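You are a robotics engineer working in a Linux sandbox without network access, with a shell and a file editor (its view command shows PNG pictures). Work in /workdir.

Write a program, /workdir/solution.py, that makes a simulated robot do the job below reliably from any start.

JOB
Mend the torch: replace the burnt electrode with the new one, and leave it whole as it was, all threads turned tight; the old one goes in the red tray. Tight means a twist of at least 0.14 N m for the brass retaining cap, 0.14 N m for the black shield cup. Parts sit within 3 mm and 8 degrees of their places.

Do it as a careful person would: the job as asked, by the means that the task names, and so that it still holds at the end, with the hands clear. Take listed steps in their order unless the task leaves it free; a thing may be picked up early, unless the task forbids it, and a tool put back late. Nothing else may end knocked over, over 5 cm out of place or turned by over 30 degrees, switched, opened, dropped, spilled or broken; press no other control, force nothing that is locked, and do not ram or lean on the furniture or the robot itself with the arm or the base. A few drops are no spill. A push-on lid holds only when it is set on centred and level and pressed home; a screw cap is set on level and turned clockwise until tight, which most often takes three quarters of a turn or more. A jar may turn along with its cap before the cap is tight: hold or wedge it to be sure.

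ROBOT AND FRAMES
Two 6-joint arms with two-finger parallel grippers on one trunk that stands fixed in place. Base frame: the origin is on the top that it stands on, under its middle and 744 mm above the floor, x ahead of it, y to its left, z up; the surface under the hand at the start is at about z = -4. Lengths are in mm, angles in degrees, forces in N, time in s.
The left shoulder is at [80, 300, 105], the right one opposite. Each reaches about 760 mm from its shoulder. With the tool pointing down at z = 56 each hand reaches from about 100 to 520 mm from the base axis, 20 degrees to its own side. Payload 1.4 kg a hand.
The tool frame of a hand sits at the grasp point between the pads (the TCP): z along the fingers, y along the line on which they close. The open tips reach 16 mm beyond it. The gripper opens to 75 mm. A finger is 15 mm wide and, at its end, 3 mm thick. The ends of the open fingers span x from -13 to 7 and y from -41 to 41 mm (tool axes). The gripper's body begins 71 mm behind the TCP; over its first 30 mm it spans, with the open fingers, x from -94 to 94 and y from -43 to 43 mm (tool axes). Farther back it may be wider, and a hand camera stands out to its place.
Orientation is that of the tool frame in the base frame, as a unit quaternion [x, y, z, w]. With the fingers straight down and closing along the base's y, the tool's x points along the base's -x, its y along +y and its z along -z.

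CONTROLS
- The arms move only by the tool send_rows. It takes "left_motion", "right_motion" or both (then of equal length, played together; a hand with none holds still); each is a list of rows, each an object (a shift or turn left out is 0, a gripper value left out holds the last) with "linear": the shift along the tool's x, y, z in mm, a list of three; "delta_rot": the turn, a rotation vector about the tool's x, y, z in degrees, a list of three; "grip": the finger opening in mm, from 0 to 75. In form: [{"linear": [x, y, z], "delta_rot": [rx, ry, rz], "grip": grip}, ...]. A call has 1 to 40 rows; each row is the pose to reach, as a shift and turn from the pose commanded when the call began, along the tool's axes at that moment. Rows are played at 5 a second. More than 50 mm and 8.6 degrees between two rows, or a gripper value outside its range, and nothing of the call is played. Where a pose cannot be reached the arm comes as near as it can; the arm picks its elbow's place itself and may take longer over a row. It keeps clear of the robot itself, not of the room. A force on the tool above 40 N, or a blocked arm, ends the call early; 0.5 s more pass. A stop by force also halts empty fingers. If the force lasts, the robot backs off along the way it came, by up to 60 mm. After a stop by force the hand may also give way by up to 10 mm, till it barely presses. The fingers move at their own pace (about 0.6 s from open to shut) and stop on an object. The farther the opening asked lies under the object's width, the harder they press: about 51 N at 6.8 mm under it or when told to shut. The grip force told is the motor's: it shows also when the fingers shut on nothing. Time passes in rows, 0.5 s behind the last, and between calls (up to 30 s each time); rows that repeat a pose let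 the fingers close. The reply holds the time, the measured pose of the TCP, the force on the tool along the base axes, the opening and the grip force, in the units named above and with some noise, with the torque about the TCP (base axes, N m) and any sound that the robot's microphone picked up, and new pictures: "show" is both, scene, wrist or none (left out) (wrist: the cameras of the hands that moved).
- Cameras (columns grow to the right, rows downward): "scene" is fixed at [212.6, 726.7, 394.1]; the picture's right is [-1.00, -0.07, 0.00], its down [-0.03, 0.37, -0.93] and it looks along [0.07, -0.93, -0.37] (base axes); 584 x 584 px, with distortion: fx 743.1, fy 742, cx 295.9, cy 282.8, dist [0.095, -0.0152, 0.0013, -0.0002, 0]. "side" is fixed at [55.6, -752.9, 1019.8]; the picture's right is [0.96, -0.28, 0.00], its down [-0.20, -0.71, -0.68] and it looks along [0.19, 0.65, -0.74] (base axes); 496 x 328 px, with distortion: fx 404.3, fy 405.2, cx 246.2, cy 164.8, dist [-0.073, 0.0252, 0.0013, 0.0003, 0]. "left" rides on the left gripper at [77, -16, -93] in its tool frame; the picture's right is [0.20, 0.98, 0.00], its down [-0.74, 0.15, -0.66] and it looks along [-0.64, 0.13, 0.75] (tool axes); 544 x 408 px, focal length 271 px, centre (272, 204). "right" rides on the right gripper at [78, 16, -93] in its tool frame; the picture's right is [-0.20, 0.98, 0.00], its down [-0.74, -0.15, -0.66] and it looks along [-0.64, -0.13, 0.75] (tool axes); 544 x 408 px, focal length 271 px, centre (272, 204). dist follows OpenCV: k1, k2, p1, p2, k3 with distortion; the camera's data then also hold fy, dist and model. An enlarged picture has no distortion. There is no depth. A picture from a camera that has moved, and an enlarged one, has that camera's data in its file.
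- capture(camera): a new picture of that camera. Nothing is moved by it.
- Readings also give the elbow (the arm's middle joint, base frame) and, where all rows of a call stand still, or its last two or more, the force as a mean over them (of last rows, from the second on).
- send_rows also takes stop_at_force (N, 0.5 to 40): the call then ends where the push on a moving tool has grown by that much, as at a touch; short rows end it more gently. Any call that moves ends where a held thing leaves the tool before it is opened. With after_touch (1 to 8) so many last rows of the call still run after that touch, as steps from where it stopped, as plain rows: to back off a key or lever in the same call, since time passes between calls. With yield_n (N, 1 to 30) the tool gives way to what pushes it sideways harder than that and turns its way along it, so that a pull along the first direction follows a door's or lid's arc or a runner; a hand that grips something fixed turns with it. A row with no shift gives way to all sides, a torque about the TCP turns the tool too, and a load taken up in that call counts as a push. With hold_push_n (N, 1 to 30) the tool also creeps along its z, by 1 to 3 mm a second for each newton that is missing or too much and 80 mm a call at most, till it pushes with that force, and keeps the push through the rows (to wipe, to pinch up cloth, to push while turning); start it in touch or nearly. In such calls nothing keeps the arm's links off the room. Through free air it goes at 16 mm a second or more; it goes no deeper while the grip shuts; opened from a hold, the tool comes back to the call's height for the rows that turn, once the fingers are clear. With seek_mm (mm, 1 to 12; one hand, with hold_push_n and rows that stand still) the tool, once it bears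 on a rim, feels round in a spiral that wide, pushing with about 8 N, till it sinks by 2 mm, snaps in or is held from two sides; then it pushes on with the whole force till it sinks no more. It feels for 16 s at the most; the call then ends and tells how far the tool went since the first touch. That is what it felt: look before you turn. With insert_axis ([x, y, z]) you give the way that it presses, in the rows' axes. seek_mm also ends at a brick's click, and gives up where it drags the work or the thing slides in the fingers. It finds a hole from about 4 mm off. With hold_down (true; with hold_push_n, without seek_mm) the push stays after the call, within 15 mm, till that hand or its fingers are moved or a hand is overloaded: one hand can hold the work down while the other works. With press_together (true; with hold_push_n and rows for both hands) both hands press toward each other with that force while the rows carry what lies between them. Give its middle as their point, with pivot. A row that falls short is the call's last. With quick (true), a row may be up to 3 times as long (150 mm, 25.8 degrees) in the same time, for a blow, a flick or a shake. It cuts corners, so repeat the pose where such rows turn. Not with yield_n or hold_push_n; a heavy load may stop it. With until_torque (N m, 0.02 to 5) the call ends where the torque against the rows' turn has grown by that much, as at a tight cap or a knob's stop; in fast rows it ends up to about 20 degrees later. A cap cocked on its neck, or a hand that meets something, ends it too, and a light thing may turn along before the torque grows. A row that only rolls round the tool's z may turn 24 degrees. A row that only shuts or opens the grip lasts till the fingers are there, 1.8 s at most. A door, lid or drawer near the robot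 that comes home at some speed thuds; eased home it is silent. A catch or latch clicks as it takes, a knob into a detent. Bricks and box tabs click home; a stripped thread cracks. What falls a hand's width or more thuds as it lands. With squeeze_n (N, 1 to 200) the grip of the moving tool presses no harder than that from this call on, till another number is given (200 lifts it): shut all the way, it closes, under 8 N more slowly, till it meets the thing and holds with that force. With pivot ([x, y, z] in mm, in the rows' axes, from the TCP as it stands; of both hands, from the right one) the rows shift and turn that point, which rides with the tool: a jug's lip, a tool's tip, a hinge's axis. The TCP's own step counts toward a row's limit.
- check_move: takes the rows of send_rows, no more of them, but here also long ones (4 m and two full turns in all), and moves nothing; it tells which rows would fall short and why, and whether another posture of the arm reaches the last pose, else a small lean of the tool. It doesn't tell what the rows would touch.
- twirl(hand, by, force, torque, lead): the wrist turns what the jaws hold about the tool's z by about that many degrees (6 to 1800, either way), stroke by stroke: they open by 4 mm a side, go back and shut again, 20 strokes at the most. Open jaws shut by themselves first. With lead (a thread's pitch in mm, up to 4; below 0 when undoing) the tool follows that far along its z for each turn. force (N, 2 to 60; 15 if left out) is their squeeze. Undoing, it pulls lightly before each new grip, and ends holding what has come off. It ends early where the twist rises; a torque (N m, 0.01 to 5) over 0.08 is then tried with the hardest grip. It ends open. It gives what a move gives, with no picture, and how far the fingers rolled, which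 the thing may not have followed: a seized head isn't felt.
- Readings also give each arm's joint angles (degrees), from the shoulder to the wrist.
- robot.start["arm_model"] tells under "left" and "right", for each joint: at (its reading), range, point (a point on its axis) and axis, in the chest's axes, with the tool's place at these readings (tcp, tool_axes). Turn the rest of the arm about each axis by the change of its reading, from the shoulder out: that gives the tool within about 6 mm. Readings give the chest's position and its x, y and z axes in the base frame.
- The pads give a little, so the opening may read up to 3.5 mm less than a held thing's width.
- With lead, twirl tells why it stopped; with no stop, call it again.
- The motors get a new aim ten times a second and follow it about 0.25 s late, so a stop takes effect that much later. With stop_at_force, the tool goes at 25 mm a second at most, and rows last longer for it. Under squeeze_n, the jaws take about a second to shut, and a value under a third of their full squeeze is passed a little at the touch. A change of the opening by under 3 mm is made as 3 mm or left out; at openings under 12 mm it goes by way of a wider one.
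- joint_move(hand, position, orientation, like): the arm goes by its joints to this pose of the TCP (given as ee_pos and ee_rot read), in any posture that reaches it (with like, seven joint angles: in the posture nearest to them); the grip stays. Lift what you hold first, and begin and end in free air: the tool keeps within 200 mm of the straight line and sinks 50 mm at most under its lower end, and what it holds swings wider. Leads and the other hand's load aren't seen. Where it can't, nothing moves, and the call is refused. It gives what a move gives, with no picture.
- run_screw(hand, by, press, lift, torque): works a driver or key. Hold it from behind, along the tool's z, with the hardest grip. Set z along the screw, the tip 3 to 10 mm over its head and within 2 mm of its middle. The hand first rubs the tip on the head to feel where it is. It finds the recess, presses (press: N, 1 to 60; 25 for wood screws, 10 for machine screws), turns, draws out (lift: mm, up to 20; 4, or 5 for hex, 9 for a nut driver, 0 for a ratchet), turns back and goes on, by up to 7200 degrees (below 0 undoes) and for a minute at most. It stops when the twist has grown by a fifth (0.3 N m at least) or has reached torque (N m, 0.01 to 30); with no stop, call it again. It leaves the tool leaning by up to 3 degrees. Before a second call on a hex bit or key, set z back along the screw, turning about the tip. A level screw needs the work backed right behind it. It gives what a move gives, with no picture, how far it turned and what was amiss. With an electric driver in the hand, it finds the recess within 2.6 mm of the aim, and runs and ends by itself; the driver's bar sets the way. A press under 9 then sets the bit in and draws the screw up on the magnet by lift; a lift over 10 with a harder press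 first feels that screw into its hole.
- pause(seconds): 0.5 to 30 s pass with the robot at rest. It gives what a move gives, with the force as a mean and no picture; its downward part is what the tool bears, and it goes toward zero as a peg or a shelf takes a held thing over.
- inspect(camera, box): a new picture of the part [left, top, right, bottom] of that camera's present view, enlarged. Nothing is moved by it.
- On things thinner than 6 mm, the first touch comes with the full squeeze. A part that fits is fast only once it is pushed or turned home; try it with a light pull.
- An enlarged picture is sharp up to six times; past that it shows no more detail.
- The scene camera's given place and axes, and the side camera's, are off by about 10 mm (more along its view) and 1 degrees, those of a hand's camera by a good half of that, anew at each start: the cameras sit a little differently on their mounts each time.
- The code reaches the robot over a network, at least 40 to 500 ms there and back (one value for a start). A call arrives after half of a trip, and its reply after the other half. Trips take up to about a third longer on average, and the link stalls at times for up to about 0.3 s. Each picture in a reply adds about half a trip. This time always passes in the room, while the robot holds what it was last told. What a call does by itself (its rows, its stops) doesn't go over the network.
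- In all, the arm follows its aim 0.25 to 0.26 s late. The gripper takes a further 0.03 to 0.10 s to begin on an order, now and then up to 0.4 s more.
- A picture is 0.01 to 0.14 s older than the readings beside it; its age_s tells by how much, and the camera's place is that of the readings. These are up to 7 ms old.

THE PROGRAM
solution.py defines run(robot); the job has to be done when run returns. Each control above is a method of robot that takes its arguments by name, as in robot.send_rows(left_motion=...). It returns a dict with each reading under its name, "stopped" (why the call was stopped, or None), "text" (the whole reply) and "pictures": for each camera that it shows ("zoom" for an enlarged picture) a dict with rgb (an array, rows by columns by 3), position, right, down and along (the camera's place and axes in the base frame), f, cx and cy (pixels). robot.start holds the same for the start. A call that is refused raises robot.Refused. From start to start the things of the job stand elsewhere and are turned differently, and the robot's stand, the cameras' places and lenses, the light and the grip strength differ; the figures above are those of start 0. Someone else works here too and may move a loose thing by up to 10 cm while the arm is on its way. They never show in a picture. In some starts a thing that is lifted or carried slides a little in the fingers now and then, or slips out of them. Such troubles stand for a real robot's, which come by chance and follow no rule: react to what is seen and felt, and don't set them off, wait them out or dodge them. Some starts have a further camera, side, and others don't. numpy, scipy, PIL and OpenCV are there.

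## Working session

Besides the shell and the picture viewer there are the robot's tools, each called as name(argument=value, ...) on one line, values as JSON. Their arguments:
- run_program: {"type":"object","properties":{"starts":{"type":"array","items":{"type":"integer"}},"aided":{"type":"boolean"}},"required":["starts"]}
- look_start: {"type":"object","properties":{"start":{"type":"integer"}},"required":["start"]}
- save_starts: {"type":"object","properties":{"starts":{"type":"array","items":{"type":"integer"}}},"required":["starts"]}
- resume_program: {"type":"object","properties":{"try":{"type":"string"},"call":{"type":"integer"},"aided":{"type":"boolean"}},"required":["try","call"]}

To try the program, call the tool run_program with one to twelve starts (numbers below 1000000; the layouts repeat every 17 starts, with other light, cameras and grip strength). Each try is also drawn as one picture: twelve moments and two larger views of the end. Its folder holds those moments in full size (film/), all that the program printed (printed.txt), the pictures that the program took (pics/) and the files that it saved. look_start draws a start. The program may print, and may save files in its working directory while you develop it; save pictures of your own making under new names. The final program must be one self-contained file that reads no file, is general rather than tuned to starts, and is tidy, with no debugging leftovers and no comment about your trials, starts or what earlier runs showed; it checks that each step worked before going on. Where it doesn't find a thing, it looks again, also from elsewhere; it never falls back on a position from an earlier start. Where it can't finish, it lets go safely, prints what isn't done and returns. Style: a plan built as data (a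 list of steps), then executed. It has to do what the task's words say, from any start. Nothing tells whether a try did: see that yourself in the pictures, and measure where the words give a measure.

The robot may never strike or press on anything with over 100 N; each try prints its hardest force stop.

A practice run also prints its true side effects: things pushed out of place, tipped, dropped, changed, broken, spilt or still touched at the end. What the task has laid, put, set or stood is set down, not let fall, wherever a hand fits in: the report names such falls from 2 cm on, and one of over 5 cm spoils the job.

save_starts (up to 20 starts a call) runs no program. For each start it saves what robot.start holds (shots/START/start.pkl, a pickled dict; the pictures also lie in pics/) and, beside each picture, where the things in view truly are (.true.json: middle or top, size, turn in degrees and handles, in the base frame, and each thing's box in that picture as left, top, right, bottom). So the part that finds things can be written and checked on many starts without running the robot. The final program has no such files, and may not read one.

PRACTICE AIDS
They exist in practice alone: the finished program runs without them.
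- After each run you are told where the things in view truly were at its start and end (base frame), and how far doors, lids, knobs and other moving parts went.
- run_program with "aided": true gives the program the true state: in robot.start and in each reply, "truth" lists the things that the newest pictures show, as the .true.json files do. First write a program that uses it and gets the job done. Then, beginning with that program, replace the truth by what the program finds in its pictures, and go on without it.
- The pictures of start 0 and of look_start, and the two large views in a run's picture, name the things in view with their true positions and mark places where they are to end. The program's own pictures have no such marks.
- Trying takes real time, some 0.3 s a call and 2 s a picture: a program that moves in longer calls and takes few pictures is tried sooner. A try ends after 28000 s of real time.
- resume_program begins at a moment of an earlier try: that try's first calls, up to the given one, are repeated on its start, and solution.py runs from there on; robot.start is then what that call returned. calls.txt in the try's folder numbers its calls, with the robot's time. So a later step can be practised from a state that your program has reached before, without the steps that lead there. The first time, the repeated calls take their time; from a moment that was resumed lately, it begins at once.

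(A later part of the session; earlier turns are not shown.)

View /workdir/v/a.png

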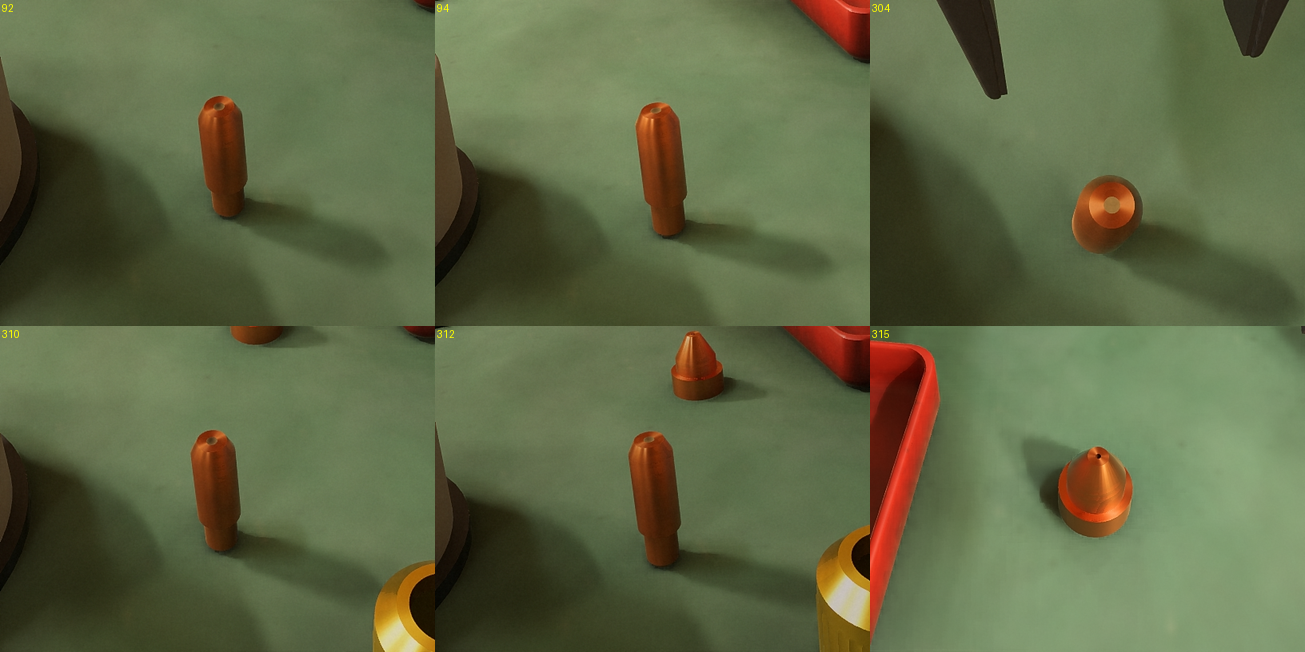

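```bash
cd /workdir && wc -l src/* && cat src/1_geometry.py && cat src/2_vision.py
```

```text
  241 src/1_geometry.py
  225 src/2_vision.py
  256 src/3_arm.py
  292 src/4_bench.py
  410 src/5_job.py
 1424 total
"""Mend the plasma torch: take it apart, swap the electrode and put it together again.

Lengths are in mm and angles in degrees. Poses are 4 x 4 matrices in the bench frame, which lies
close to the base frame but has z = 0 on the table top. Both arms are calibrated against the
torch, which is bolted down, and all things are measured by their outlines in the hand cameras.
"""
import itertools

import cv2
import numpy as np
from numpy.linalg import inv, norm
from scipy import ndimage
from scipy.optimize import least_squares
from scipy.spatial import cKDTree
from scipy.spatial.transform import Rotation


class Setback(Exception):
    """A step did not have its effect; it may be tried again."""


# ------------------------------------------------------------------------------------ geometry

UP = np.array([0.0, 0.0, 1.0])
LEVEL = np.eye(3)


def turn(vector):
    return cv2.Rodrigues(np.radians(np.asarray(vector, float)))[0]


def turn_vector(rotation):
    return np.degrees(Rotation.from_matrix(rotation).as_rotvec())


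def pose(rotation, position):
    result = np.eye(4)
    result[:3, :3], result[:3, 3] = rotation, position
    return result


def shifted(frame, shift):
    return pose(frame[:3, :3], frame[:3, 3] + shift)


def to_world(frame, points):
    return np.asarray(points) @ frame[:3, :3].T + frame[:3, 3]


def to_local(frame, points):
    return (np.asarray(points) - frame[:3, 3]) @ frame[:3, :3]


def difference(frame, reference, pivot=(0, 0, 0)):
    """The turn and the shift of the pivot that lead from the reference to the frame."""
    return np.r_[turn_vector(frame[:3, :3] @ reference[:3, :3].T),
                 to_world(frame, pivot) - to_world(reference, pivot)]


def displaced(frame, change, pivot=(0, 0, 0)):
    """The inverse of difference."""
    rotation = turn(change[:3]) @ frame[:3, :3]
    return pose(rotation, to_world(frame, pivot) + change[3:] - rotation @ pivot)


def unit(vectors):
    return vectors / (norm(vectors, axis=-1, keepdims=True) + 1e-12)


def bearing(vector):
    return np.degrees(np.arctan2(vector[1], vector[0]))


def toward(heading):
    return turn(UP * heading)[:, 0]


def swing(start, end):
    """The shortest rotation that takes one direction to another."""
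    axis = np.cross(start, end) + [1e-9, 0, 0]
    return turn(unit(axis) * np.degrees(np.arctan2(norm(axis), np.dot(start, end))))


def lean(frame):
    return np.degrees(np.arccos(np.clip(frame[2, 2], -1, 1)))


def aim(heading, pitch, roll=0):
    """Fingers down, leaning forward by pitch toward the heading, the camera trailing."""
    return turn(UP * heading) @ turn([0, 180 - pitch, 0]) @ turn(UP * roll)


# -------------------------------------------------------------------------------------- shapes

class Solid:
    """A profile of (radius, height) of one colour, swept round a point or round a rectangle."""

    def __init__(self, colour, profile, core=(0, 0), at=(0, 0)):
        self.colour, self.core, self.at = colour, np.array(core), np.array(at)
        self.radii, self.heights = np.array(profile, float).T
        around = np.radians(np.arange(3, 360, 6))
        ring = np.c_[np.cos(around), np.sin(around)]
        rings = [np.c_[self.at + np.sign(ring) * self.core * (r > 0) + r * ring, np.full(len(ring), z)]
                 for r, z in [(0, profile[0][1]), *profile, (0, profile[-1][1])]]
        self.mesh = np.array(rings)
        self.beside = np.roll(self.mesh, -1, axis=1)
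        self.normals = unit(np.cross(self.beside[1:] - self.mesh[:-1], self.mesh[1:] - self.beside[:-1]))

    def contains(self, points):
        out = norm(np.maximum(abs(points[..., :2] - self.at) - self.core, 0), axis=-1)
        return out < np.interp(points[..., 2], self.heights, self.radii, 0, 0)

    def outline(self, eye, spacing):
        """Evenly spaced points of the outline as seen from the eye, their outward normals, and
        whether the surface there is seen edge-on, so that it mirrors what lies behind it."""
        facing = np.sum(self.normals * unit(eye - self.mesh[:-1]), axis=2)
        faces = np.dstack([self.normals, facing])
        rims = np.dstack([self.mesh[1:-1], self.beside[1:-1], faces[:-1], faces[1:]])
        sides = np.dstack([self.mesh[:-1], self.mesh[1:], np.roll(faces, 1, axis=1), faces])
        edges = np.vstack([rims, sides]).reshape(-1, 14)
        edges = edges[edges[:, 9] * edges[:, 13] < 0]
        ends = np.r_[0, np.cumsum(norm(edges[:, 3:6] - edges[:, :3], axis=1))]
        where = np.interp(np.arange(spacing / 2, ends[-1] - 1e-6, spacing), ends, np.arange(len(ends)))
        edges, share = edges[where.astype(int)], where[:, None] % 1
        points = edges[:, :3] * (1 - share) + edges[:, 3:6] * share
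        normals = unit(edges[:, 6:9] * abs(edges[:, 13:]) + edges[:, 10:13] * abs(edges[:, 9:10]))
        sight = unit(eye - points)[:, None] * np.arange(-30, 31, 2)[:, None]
        outer = ~self.contains((points + 0.7 * normals)[:, None] + sight).any(axis=1)
        return points[outer], normals[outer], edges[outer][:, [9, 13]].max(axis=1) < 0.3


class Thing:
    """A rigid group of solids. Its frame lies in the middle of its foot; pose is None if unknown."""

    def __init__(self, name, solids):
        self.name, self.solids, self.pose, self.astray = name, solids, None, False
        corners = np.vstack([solid.mesh.reshape(-1, 3) for solid in solids])
        self.height = corners[:, 2].max()
        self.radius = norm(corners[:, :2], axis=1).max()
        self.middle = UP * self.height / 2
        self.spacing = np.clip(self.radius / 12, 1, 3)
        step = np.clip(self.radius / 4, 3, 7)
        across = np.linspace(-0.98, 0.98, 2 * int(self.radius / step) + 1) * self.radius
        levels = np.linspace(0.1, self.height - 0.1, int(self.height / step) + 2)
        grid = np.stack(np.meshgrid(across, across, levels), axis=-1).reshape(-1, 3)
        self.cloud = np.vstack([grid[self.contains(grid)], corners[::5]])

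    @property
    def centre(self):
        return to_world(self.pose, self.middle)

    def contains(self, points):
        return np.any([solid.contains(points) for solid in self.solids], axis=0)

    def resting_turns(self):
        return [turn(UP * heading) for heading in range(0, 180, 10)]


class Part(Thing):
    """A round part of the torch.

    seat is the height of its foot on the torch, hold the height over the foot at which it is
    gripped, and thread how much higher it rests before it is screwed down.
    """

    def __init__(self, name, solids, seat, hold, thread=0.0, reversible=False):
        super().__init__(name, solids)
        self.seat, self.hold, self.thread, self.reversible = seat, hold, thread, reversible
        self.width = 2 * self.radius
        self.opening = min(75, self.width + 24)

    def resting_turns(self):
        lying = [swing(UP, toward(heading)) for heading in range(0, 360, 20)]
        return [LEVEL, *lying] + ([] if self.reversible else [turn([180, 0, 0])])


def make_things():
    screws = [Solid('steel', [(4.55, 8), (4.55, 11.3), (3.85, 12)], at=(x, y))
              for x in (-40, 40) for y in (-24, 24)]
    stand = [Solid('blue', [(0.5, 0), (1.5, 1), (1.5, 7), (0.5, 8)], core=(48.2, 33.35)),
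             Solid('blue', [(28, 8), (28, 30.7), (27, 31.7)]),
             Solid('brown', [(23, 31.7), (23, 61), (22, 62)]), *screws]
    spigot = Solid('brass', [(19.8, 62), (19.8, 73), (18.8, 74), (13.8, 74.01), (13.8, 83), (12.8, 84)])
    electrode = [(4.35, 0), (4.65, 0.3), (4.65, 11.8), (6.25, 11.81), (6.25, 35.5), (4.2, 39.9)]

    def cup(z):
        return [Solid('black', [(23.7, z + 0.3), (23.6, z + 47.1), (17.5, z + 57)]),
                Solid('copper', [(16.85, z + 57), (6.6, z + 67.8)])]

    return {
        'whole torch': Thing('torch', stand + cup(62)),
        'torch': Thing('torch', stand + [spigot]),
        'tray': Thing('red tray', [Solid('red', [(6, 0), (8.9, 3), (10.5, 22.7), (9.3, 24.2)], core=(44.2, 29.6))]),
        'burnt': Part('burnt electrode', [Solid('brown', electrode)], seat=72, hold=24),
        'new': Part('new electrode', [Solid('copper', electrode)], seat=72, hold=24),
        'ring': Part('swirl ring', [Solid('cream', [(10, 0), (10.5, 0.5), (10.5, 15.5), (10, 16)])],
                     seat=84, hold=9.5, reversible=True),
        'nozzle': Part('nozzle', [Solid('copper', [(10.8, 0), (10.8, 9.4), (8.6, 9.41), (8.6, 13.8), (3.2, 24.9)])],
                       seat=100, hold=9),
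        'cap': Part('retaining cap', [Solid('brass', [(17, 0), (17, 33), (12.2, 38.2)])],
                    seat=75.6, hold=15, thread=3.1),
        'cup': Part('shield cup', cup(0), seat=62, hold=25, thread=4.7),
    }


# The hand in its tool frame, as sections across z: z, least x, most x, thickness along y.
FINGER = np.array([[-71, -80, 14, 24], [-52, -52, 14, 23], [-30, -32, 11, 14], [0, -13, 7, 5.5],
                   [16, -4, 4.5, 3]], float)
# Gripper body, wrist, and camera with its bracket, each as two opposite corners of a box.
HOUSINGS = np.array([[[-94, -52, -105], [14, 52, -71]], [[-100, -40, -260], [-5, 40, -105]],
                     [[-10, -32, -135], [94, 32, -80]]], float)
PAD = np.array([0.0, 0.0, 9.0])


def hand_blocks(opening):
    """The corners of the convex pieces of both fingers and of the gripper body."""
    blocks = [[(x, side * (opening / 2 + y), z) for z, *span, thickness in sections
               for x in span for y in (0, thickness)]
              for sections in zip(FINGER, FINGER[1:]) for side in (-1, 1)]
    return np.array(blocks + [list(itertools.product(*HOUSINGS[0].T))])


def hand_gaps(points, opening):
    """How far points in the tool frame are from the hand; the housings count as 8 mm bigger."""
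    x, y, z = points.T
    least, most, thickness = (np.interp(z, FINGER[:, 0], FINGER[:, k]) for k in (1, 2, 3))
    y = abs(y) - opening / 2
    outside = np.c_[np.maximum(least - x, x - most), np.maximum(-y, y - thickness),
                    np.maximum(FINGER[0, 0] - z, z - FINGER[-1, 0])]
    gaps = norm(np.maximum(outside, 0), axis=1)
    for low, high in HOUSINGS:
        gaps = np.minimum(gaps, norm(points - np.clip(points, low, high), axis=1) - 8)
    return gaps


def lowest_point(tool, opening):
    """The height of the hand's lowest corner; the housings count as 8 mm bigger."""
    corners = [corner for box in HOUSINGS for corner in itertools.product(*box.T)]
    return min(to_world(tool, hand_blocks(opening))[..., 2].min(), to_world(tool, corners)[:, 2].min() - 8)


# -------------------------------------------------------------------------------------- vision

TABLE_RGB = np.array([98, 120, 81], np.float32)
# Hue, saturation and value of each colour, each as the four corners of a trapezoid.
ANY = (-999, -998, 998, 999)
COLOURS = {
    'red': ((-30, -20, 8, 13), (0.45, 0.6, 2, 3), (25, 40, 998, 999)),
    'copper': ((6, 11, 28, 34), (0.5, 0.68, 2, 3), (35, 60, 998, 999)),
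    'brass': ((28, 34, 60, 72), (0.45, 0.62, 2, 3), (25, 45, 998, 999)),
    'brown': ((2, 9, 32, 45), (0.18, 0.3, 0.62, 0.75), (12, 22, 140, 190)),
    'cream': (ANY, (-2, -1, 0.45, 0.62), (60, 105, 998, 999)),
    'black': (ANY, (-2, -1, 0.28, 0.4), (-2, -1, 100, 135)),
    'finger': (ANY, (-2, -1, 0.5, 0.65), (-2, -1, 100, 135)),
}
# Where a line of sight is tested, before and behind a point, for what hides it or blends with it.
SIGHT_STEPS = np.r_[np.geomspace(1.5, 170, 36), -np.geomspace(1.5, 80, 24)][:, None]
# How wide a band along a shiny outline may take on the colour of its background.
MIRROR_BAND = 0.5


def white_balance(pictures):
    """Gains that give the table its usual colour in these pictures of one camera."""
    pixels = np.vstack([picture['rgb'][::4, ::4].reshape(-1, 3) for picture in pictures]).astype(np.float32)
    table = pixels[pixels[:, 1] > 1.03 * pixels[:, [0, 2]].max(axis=1)]
    return TABLE_RGB / np.median(table, axis=0) if len(table) > 500 else np.ones(3, np.float32)


class View:
    """A picture of a hand camera with its place in the bench frame."""

    def __init__(self, picture, gains, camera, hands):
        self.camera, self.focal = camera, picture['f']
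        self.centre = np.array([picture['cx'], picture['cy']]) - 0.5
        self.rgb = cv2.GaussianBlur(picture['rgb'].astype(np.float32), (0, 0), 0.7) * gains
        self.shades = {}
        self.clear = np.ones(self.rgb.shape[:2], np.float32)
        for block in (block for tool, opening in hands for block in to_world(tool, hand_blocks(opening))):
            if self.depth(block).min() > 5:
                cv2.fillConvexPoly(self.clear, cv2.convexHull(self.project(block).round().astype(np.int32)), 0)

    @property
    def eye(self):
        return self.camera[:3, 3]

    def depth(self, points):
        return to_local(self.camera, points)[..., 2]

    def project(self, points):
        local = to_local(self.camera, points)
        return local[..., :2] / np.maximum(local[..., 2:], 1) * self.focal + self.centre

    def hit(self, pixel, height):
        """Where the line of sight through the pixel comes down to that height."""
        ray = self.camera[:3, :3] @ np.r_[(pixel - self.centre) / self.focal, 1]
        return self.eye + ray * (height - self.eye[2]) / min(ray[2], -1e-3)

    def shade(self, colour):
        """For each pixel, from 0 to 1, how well it has that colour."""
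        if colour not in self.shades:
            red, green, blue = cv2.split(self.rgb)
            if colour == 'blue':
                shade = ((blue - np.maximum(red, green)) / (blue + green + 10) + 0.04) / 0.14
            elif colour == 'green':
                shade = np.min([(green - np.maximum(red, blue)) / (green + 15) / 0.06,
                                (green - (red + blue) / 2 - 3) / 4, (205 - red) / 20], axis=0)
            elif colour == 'steel':
                shade = 1 - self.shade('blue')
            else:
                hue, saturation, value = cv2.split(cv2.cvtColor(self.rgb, cv2.COLOR_RGB2HSV))
                channels = ((hue + 60) % 360 - 60, saturation * value / (value + 4), value)
                shade = np.min([np.interp(channel, corners, (0, 1, 1, 0))
                                for channel, corners in zip(channels, COLOURS[colour])], axis=0)
                shade = np.minimum(shade, 1 - self.shade('green'))
            self.shades[colour] = np.clip(shade, 0, 1).astype(np.float32)
        return self.shades[colour]

    def outlines(self, thing, frame, others=()):
        """For each solid of the thing in that pose: its colour and the outline that is in sight."""
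        for solid in thing.solids:
            points, normals, glancing = solid.outline(to_local(frame, self.eye), thing.spacing)
            points, normals = to_world(frame, points), normals @ frame[:3, :3].T
            band = points[:, None] + normals[:, None] * [[-1.5], [0], [1]]
            seen = sample(self.clear, self.project(band)).min(axis=1) > 0.99
            sight = (points + 0.7 * normals)[:, None] + unit(self.eye - points)[:, None] * SIGHT_STEPS
            for other, place in [(thing, frame)] + [(other, other.pose) for other in others]:
                local = to_local(place, sight)
                if (norm(local[..., :2], axis=2) < other.radius).any():
                    for piece in other.solids:
                        matters = (SIGHT_STEPS[:, 0] > 0) | (piece.colour == solid.colour)
                        seen &= ~piece.contains(local[:, matters]).any(axis=1)
            if seen.any():
                yield solid.colour, points[seen], normals[seen], glancing[seen]

    def edge_offsets(self, colour, points, normals, reach):
        """How far out along each normal a thing of that colour ends; NaN where it does not within reach.

        The signs of an edge are that the colour ends, that the table begins, and sheer contrast.
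        """
        pixel = self.depth(points).mean() / self.focal
        step = max(pixel / 2, reach / 30)
        flank = int(max(2.5 * pixel, 0.4 * reach, 0.7) / step)
        count = int(max(reach, 2 * pixel) / step)
        along = (np.arange(-count - flank, count + flank) + 0.5) * step
        pixels = self.project(points[:, None] + normals[:, None] * along[:, None])

        def flanks(image):
            sums = np.insert(np.cumsum(sample(image, pixels), axis=1), 0, 0, axis=1) / flank
            return np.array([sums[:, flank:-flank] - sums[:, :-2 * flank], sums[:, 2 * flank:] - sums[:, flank:-flank]])

        own, green, rgb = flanks(self.shade(colour)), flanks(self.shade('green')), np.log(flanks(self.rgb) + 12)
        signs = (np.maximum(own[0] - own[1], 0) + 0.5 * np.maximum(green[1] - green[0], 0)
                 + 0.55 * np.tanh(1.5 * norm(rgb[0] - rgb[1], axis=2)) * (1 - 0.6 * green[0]))
        best = np.argmax(signs - 0.1 * np.linspace(-1, 1, 2 * count + 1) ** 2, axis=1)
        offsets = (best - count) * step
        if colour != 'blue':
            fine = offsets[:, None] + np.linspace(-2.5, 2.5, 11) * pixel
            rgb = sample(self.rgb, self.project(points[:, None] + normals[:, None] * fine[..., None]))
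            contrast = rgb[:, :1] - rgb[:, -1:]
            inside = np.sum((rgb - rgb[:, -1:]) * contrast, axis=2) / (np.sum(contrast ** 2, axis=2) + 1)
            offsets = offsets + (np.clip(inside, 0, 1).mean(axis=1) - 0.5) * 5.5 * pixel
        return np.where((signs.max(axis=1) > 0.3) & (abs(best - count) < count), offsets, np.nan)


def sample(image, pixels):
    if not pixels.size:
        return np.zeros(pixels.shape[:-1])
    return cv2.remap(image, pixels.astype(np.float32), None, cv2.INTER_LINEAR)


class Fit:
    """The pose near a first guess at which a thing's outline lies best on the edges in the views.

    slack tells how far the guess may be off (three turns, three shifts), quality is the share of
    the outline in sight that lies on an edge, and spread the covariance of the pose.
    """

    def __init__(self, thing, views, guess, slack, others=(), reach=6.0):
        self.pose, self.quality = guess, 0.0
        prior = np.diag(1 / np.r_[slack, MIRROR_BAND] ** 2)
        for reach in np.maximum(reach * np.array([1, 0.7, 0.45, 0.25, 0.1]), 1.3):
            rows = [np.c_[np.radians(np.cross(points - to_world(self.pose, thing.middle), normals)), normals,
                          glancing, view.edge_offsets(colour, points, normals, reach), view.depth(points) / view.focal]
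                    for view in views for colour, points, normals, glancing in view.outlines(thing, self.pose, others)]
            rows = np.vstack(rows + [np.zeros((0, 9))])
            found = rows[np.isfinite(rows[:, 7])]
            if len(found) < 8:
                self.quality = 0.0
                return
            slopes, offsets, pixel = found[:, :7], found[:, 7], found[:, 8]
            pull, change = prior[:, :6] @ difference(self.pose, guess, thing.middle), np.zeros(7)
            for scale in reach * np.array([1, 0.5, 0.25, 0.2, 0.2]):
                weights = 1 / (1 + ((offsets - slopes @ change) / scale) ** 2) / (0.4 ** 2 + pixel ** 2)
                spread = inv(slopes.T * weights @ slopes + prior)
                change = spread @ (slopes.T * weights @ offsets - pull)
            self.pose, self.spread = displaced(self.pose, change[:6], thing.middle), spread[:6, :6]
            self.quality = np.sum(abs(offsets - slopes @ change) < 0.45 + 0.6 * pixel) / max(len(rows), 25)


def match(view, thing, frame, shifts, others=()):
    """The best of these shifts in the picture for the thing's outline, with its score up to 1."""
    scores, count = np.zeros(len(shifts)), 0
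    margin = np.clip(thing.radius / 8, 1.8, 4)
    for colour, points, normals, _ in view.outlines(thing, frame, others):
        inner, outer = (view.project(points + side * margin * normals)[::2] + shifts[:, None] for side in (-1, 1))
        inner, alike, table = (sample(view.shade(name) * view.clear, pixels)
                               for name, pixels in ((colour, inner), (colour, outer), ('green', outer)))
        scores += np.sum(inner * (0.75 * (1 - alike) + 0.25 * table), axis=1)
        count += inner.shape[1]
    best = np.argmax(scores)
    return scores[best] / max(count, 25), shifts[best]


def shift_grid(half_width, half_height, step):
    xs, ys = (np.arange(-(half // step), half // step + 1) * step for half in (half_width, half_height))
    return np.stack(np.meshgrid(xs, ys), axis=-1).reshape(-1, 2)


def candidates(view, thing, others=()):
    """Poses on the table in which the thing would explain a patch of its colour, best first."""
    mask = (view.shade(thing.solids[0].colour) * view.clear > 0.5).astype(np.uint8)
    mask = cv2.morphologyEx(mask, cv2.MORPH_OPEN, np.ones((3, 3)))
    mask = cv2.morphologyEx(mask, cv2.MORPH_CLOSE, np.ones((5, 5)))
    anchor = UP * thing.solids[0].heights.max() / 2
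    found = []
    for left, top, width, height, area in cv2.connectedComponentsWithStats(mask)[2][1:]:
        middle = np.array([left + width / 2, top + height / 2])
        pixel = view.depth(view.hit(middle, anchor[2])) / view.focal
        if pixel * view.focal > 650 or area * pixel ** 2 < 0.35 * thing.radius ** 2 + 25:
            continue
        step = max(1, 1.2 * thing.spacing / pixel, max(width, height) / 50)
        shifts, options = shift_grid(width / 2, height / 2, step), []
        for rotation in thing.resting_turns():
            level = -((thing.cloud - anchor) @ rotation[2]).min()
            frame = pose(rotation, view.hit(middle, level) - rotation @ anchor)
            score, shift = match(view, thing, frame, shifts, others)
            options.append((score, pose(rotation, view.hit(middle + shift, level) - rotation @ anchor)))
        found.append(sorted(options, key=lambda option: -option[0]))
    return sorted(found, key=lambda options: -options[0][0])


def fingertips(opening):
    return np.array([[4.5, side * (opening / 2 + 1.3), 15.5] for side in (-1, 1)])


def find_fingertips(view, tool, opening):
    """Pairs of a fingertip in the tool frame and the direction in which the camera sees it."""
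    labels = ndimage.label(ndimage.binary_opening(view.shade('finger') > 0.5, iterations=2))[0]
    rows, columns = np.nonzero(np.isin(labels, labels[-1][labels[-1] > 0]))
    dark = np.c_[columns, rows]
    tips = fingertips(opening)
    expected = view.project(to_world(tool, tips))
    roots = view.project(to_world(tool, tips * [1, 1 + 8 / opening, -1]))
    for tip, pixel, other, root in zip(tips, expected, expected[::-1], roots):
        away = norm(dark - pixel, axis=1)
        near = dark[(away < 0.17 * view.focal) & (away < norm(dark - other, axis=1))]
        if len(near):
            along = unit(pixel - root)
            reach = near @ along
            apex = near[reach > reach.max() - view.focal / 135].mean(axis=0)
            apex += along * (reach.max() + 0.3 - apex @ along)
            beyond = apex + view.focal / 60 * np.array([[toward(bearing(along) + side)[:2] for side in (-60, 0, 60)]])
            if norm(apex - pixel) < 0.16 * view.focal and sample(view.shade('green'), beyond).min() > 0.5:
                yield tip, (apex - view.centre) / view.focal
```

```bash
cd /workdir && cat src/3_arm.py
```

```text
# ---------------------------------------------------------------------------------------- arms

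JOINTS = [0, 1, 3, 4, 5, 6]
HAND_CENTRE = (-40, 0, -90)
# What calibration finds, and how large it may be: the turn and shift of the arm's foot, the
# offsets of the joints, their sag under the hand's weight, the turn and shift of the camera.
ERROR_SIZES = np.r_[1.5, 1.5, 8, 40, 40, 12, [3.0] * 6, [0.25] * 6, [0.7] * 3, [7.0] * 3]
ARM_SCATTER = np.diag([0.1, 0.1, 0.1, 0.3, 0.3, 0.3]) ** 2


def picture_pose(picture):
    axes = np.c_[picture['right'], picture['down'], picture['along']]
    return pose(Rotation.from_matrix(axes).as_matrix(), picture['position'])


class Chain:
    """The kinematics by which the robot reckons its readings and its rows."""

    def __init__(self, model, chest):
        self.home = np.array(model['at'])[JOINTS]
        self.low, self.high = np.array(model['range'])[JOINTS].T + [[1], [-1]]
        self.points = to_world(chest, np.array(model['point'])[JOINTS])
        self.axes = unit(np.array(model['axis'])[JOINTS]) @ chest[:3, :3].T
        self.tool = chest @ pose(Rotation.from_matrix(np.transpose(model['tool_axes'])).as_matrix(), model['tcp'])
        self.twists = np.zeros((6, 4, 4))
        self.twists[:, :3, :3] = np.cross(np.eye(3), self.axes[:, None])
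        self.twists[:, :3, 3] = np.cross(self.points, self.axes)

    def links(self, joints):
        turns = np.radians(joints - self.home)[:, None, None]
        steps = np.eye(4) + np.sin(turns) * self.twists + (1 - np.cos(turns)) * (self.twists @ self.twists)
        return np.array(list(itertools.accumulate(steps, np.matmul)))

    def forward(self, joints):
        return self.links(joints)[-1] @ self.tool

    def jacobian(self, joints, point=(0, 0, 0)):
        links = self.links(joints)
        axes = np.einsum('nij,nj->ni', links[:, :3, :3], self.axes)
        origins = np.einsum('nij,nj->ni', links[:, :3, :3], self.points) + links[:, :3, 3]
        return np.c_[axes, np.radians(np.cross(axes, to_world(links[-1] @ self.tool, point) - origins))].T

    def solve(self, target, joints, forward):
        """The joint angles near the given ones that come nearest the target, and by what they miss it."""
        weights = np.array([2.0, 2, 2, 1, 1, 1])
        for _ in range(30):
            miss = difference(target, forward(joints)) * weights
            slopes = self.jacobian(joints) * weights[:, None]
            for _ in range(2):
                step = np.linalg.solve(slopes.T @ slopes + 0.01 * np.eye(6), slopes.T @ miss)
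                slopes = slopes * ~np.where(step > 0, joints >= self.high, joints <= self.low)
            if abs(step).max() < 0.003:
                break
            joints = np.clip(joints + step * min(1, 30 / abs(step).max()), self.low, self.high)
        return joints, norm(miss)

    def angles_of(self, reading, joints):
        """Refines joint readings by a finer reading of the tool's pose."""
        for _ in range(2):
            miss = difference(reading, self.forward(joints))
            joints = joints + np.linalg.lstsq(self.jacobian(joints), miss, rcond=1e-3)[0]
        return joints


class Calibration:
    """Where tool and camera truly are at given joint readings, learnt from the camera's pictures."""

    def __init__(self, chain, mount):
        self.chain, self.mount = chain, mount
        self.errors = np.zeros(len(ERROR_SIZES))
        self.sightings, self.tips = [], []

    @property
    def foot(self):
        return displaced(np.eye(4), self.errors[:6], self.chain.points[0])

    def tool(self, joints):
        levers = self.chain.jacobian(joints, HAND_CENTRE)[5]
        return self.foot @ self.chain.forward(joints + self.errors[6:12] + self.errors[12:18] * levers)

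    @property
    def true_mount(self):
        return displaced(self.mount, self.errors[18:])

    def camera(self, joints):
        return self.tool(joints) @ self.true_mount

    def add_sighting(self, joints, fit):
        weight = np.linalg.cholesky(inv(fit.spread + ARM_SCATTER)).T
        self.sightings.append((joints, inv(self.camera(joints)) @ fit.pose, weight))

    def update(self, torch):
        def residuals(scaled):
            self.errors = scaled * ERROR_SIZES
            parts = [weight @ difference(self.camera(joints) @ seen, torch.pose, torch.middle)
                     for joints, seen, weight in self.sightings]
            for tip, direction in self.tips:
                local = to_local(self.true_mount, tip)
                parts.append((local[:2] - direction * local[2]) / 0.25)
            return np.concatenate([part / (1 + part @ part / 10) ** 0.4 for part in parts] + [scaled])

        self.errors = least_squares(residuals, self.errors / ERROR_SIZES, ftol=1e-4, max_nfev=25).x * ERROR_SIZES


class Arm:
    """Moves one hand in the bench frame and takes pictures with its camera."""

    def __init__(self, robot, hand):
        start = robot.start
        self.robot, self.hand, self.side = robot, hand, 1 if hand == 'left' else -1
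        self.chain = Chain(start['arm_model'][hand], pose(np.transpose(start['chest axes']), start['chest position']))
        self.model = Calibration(self.chain, None)
        self.lens, self.gains = None, np.ones(3, np.float32)
        self.load = self.grasp = None
        self.read(start)
        self.goal = self.joints

    def read(self, reply):
        self.reading = pose(Rotation.from_quat(reply[self.hand + '_ee_rot']).as_matrix(), reply[self.hand + '_ee_pos'])
        self.joints = self.chain.angles_of(self.reading, np.array(reply[self.hand + '_joint angles'])[JOINTS])
        self.opening = reply[self.hand + '_gripper_width']
        self.force = np.array(reply[self.hand + '_ft_force'])
        self.twist = reply[self.hand + '_wrist_torque'][2]
        if self.load:
            self.load.pose = self.tool @ self.grasp

    @property
    def tool(self):
        return self.model.tool(self.joints)

    @property
    def shoulder(self):
        return to_world(self.model.foot, self.chain.points[0]) * [1, 1, 0]

    def heading(self, point):
        return bearing(point - self.shoulder)

    def distance(self, point):
        return norm((point - self.shoulder)[:2])

    def solve(self, tool, near=None):
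        """Joint angles for that pose of the tool and whether they reach it."""
        if near is None:
            near = self.chain.home.copy()
            home = self.heading(self.model.tool(near)[:3, 3])
            near[0] += (self.heading(tool[:3, 3]) - home) * self.chain.axes[0, 2]
        joints, miss = self.chain.solve(tool, near, self.model.tool)
        return joints, miss < 0.3

    def play(self, path, opening=None, **options):
        """Goes through the joint angles, one a row, and comes to rest. False if it was stopped."""
        path = list(path) + [path[-1]] * 2
        for first in range(0, len(path), 40):
            chunk, origin = path[first:first + 40], inv(self.chain.forward(self.goal))
            steps = [origin @ self.chain.forward(joints) for joints in chunk]
            grip = {} if opening is None else {'grip': float(opening)}
            rows = [{'linear': step[:3, 3].tolist(), 'delta_rot': turn_vector(step[:3, :3]).tolist(), **grip}
                    for step in steps]
            reply = self.robot.send_rows(**{self.hand + '_motion': rows}, **options)
            self.read(reply)
            self.goal = chunk[-1]
            if reply['stopped'] or norm(difference(self.reading, self.chain.forward(self.goal))[3:]) > 20:
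                self.goal = self.joints
                return False
        return True

    def sweep(self, stops, opening=None):
        """Goes by the joints through free air, from one set of angles to the next."""
        path = []
        for start, end in zip([self.goal] + stops, stops):
            frames = [self.chain.forward(joints) for joints in np.linspace(start, end, 13)]
            steps = np.array([difference(*pair) for pair in zip(frames, frames[1:])]).reshape(12, 2, 3)
            count = int(12 * (norm(steps, axis=2) / [7, 30]).max()) + 1
            path += list(np.linspace(start, end, count + 1)[1:])
        if not self.play(path, opening):
            raise Setback(f'the {self.hand} arm was stopped on its way')

    def follow(self, tools, **options):
        path = [self.goal]
        for tool in tools:
            path.append(self.solve(tool, path[-1])[0])
        return self.play(path[1:], **options)

    def push(self, tool, pace=12, **options):
        """Moves the command straight to that pose, wherever the hand itself has got to."""
        start = self.model.tool(self.goal)
        change = difference(tool, start)
        count = int(max(norm(change[:3]) / 6, norm(change[3:]) / pace)) + 1
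        return self.follow([displaced(start, change * (k + 1) / count) for k in range(count)], **options)

    def move(self, tool, within=3.0, **options):
        """Moves straight through free air, making up for the soft joints' lag until it is there."""
        for gain in (1, 0.8, 0.5):
            self.goal = self.goal + gain * (self.joints - self.goal)
            if not self.push(tool, **options):
                break
            miss = difference(tool, self.tool)
            if norm(miss) < within:
                return
            if norm(miss[3:]) > 9:
                break
        if norm(difference(tool, self.tool)) > 4:
            raise Setback(f'the {self.hand} hand was held up')

    def lower(self, tool):
        """Feels its way down to a little under that pose; tells how far over it the hand came to bear."""
        start, rest = self.model.tool(self.goal), self.force[2]
        height = self.tool[2, 3]
        drop = height - tool[2, 3]
        for depth in np.r_[np.linspace(0, drop - 1, int(max(drop, 0) / 4) + 2)[1:], drop + 1.5, drop + 3, drop + 5]:
            free = self.push(shifted(start, -UP * depth), pace=3)
            lag = depth - (height - self.tool[2, 3])
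            if not free:
                break
            if lag > 1.8 and self.force[2] - rest > 3:
                self.push(shifted(start, -UP * (depth - lag + 1)), pace=3)
                break
        return self.tool[2, 3] - tool[2, 3]

    def shut(self, part, squeeze):
        self.play([self.goal], opening=0, squeeze_n=squeeze)
        if not self.holds(part):
            raise Setback(f'the fingers shut to {self.opening:.0f} mm, not on the {part.name}')

    def holds(self, part):
        return 0.6 * part.width < self.opening < part.width + 2.5

    def release(self, opening):
        self.play([self.goal], opening=opening)
        self.load = None

    def picture(self, point=None, radius=None):
        """The whole picture, or one enlarged on the ball of that radius round the point."""
        if point is None:
            picture = self.lens = self.robot.capture(camera=self.hand)['pictures'][self.hand]
        else:
            picture = self.robot.inspect(camera=self.hand, box=self.box(point, radius))['pictures']['zoom']
        if self.model.mount is None:
            self.model.mount = inv(self.reading) @ picture_pose(picture)
        joints = self.chain.angles_of(picture_pose(picture) @ inv(self.model.mount), self.joints)
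        return {**picture, 'joints': joints, 'opening': self.opening}

    def box(self, point, radius):
        size = np.array(self.lens['rgb'].shape[1::-1])
        local = to_local(self.model.camera(self.joints), point)
        scale = self.lens['f'] / max(local[2], 30)
        half = size / 2 * np.clip(2 * radius * scale * norm(local) / max(local[2], 30) / size[1], 1 / 6, 1)
        middle = np.clip(local[:2] * scale + [self.lens['cx'], self.lens['cy']], half, size - half)
        return np.r_[middle - half, middle + half].round().astype(int).tolist()

    def view(self, picture, *in_sight):
        hands = [(self.model.tool(picture['joints']), picture['opening'])]
        hands += [(arm.tool, arm.opening) for arm in in_sight]
        return View(picture, self.gains, self.model.camera(picture['joints']), hands)
```

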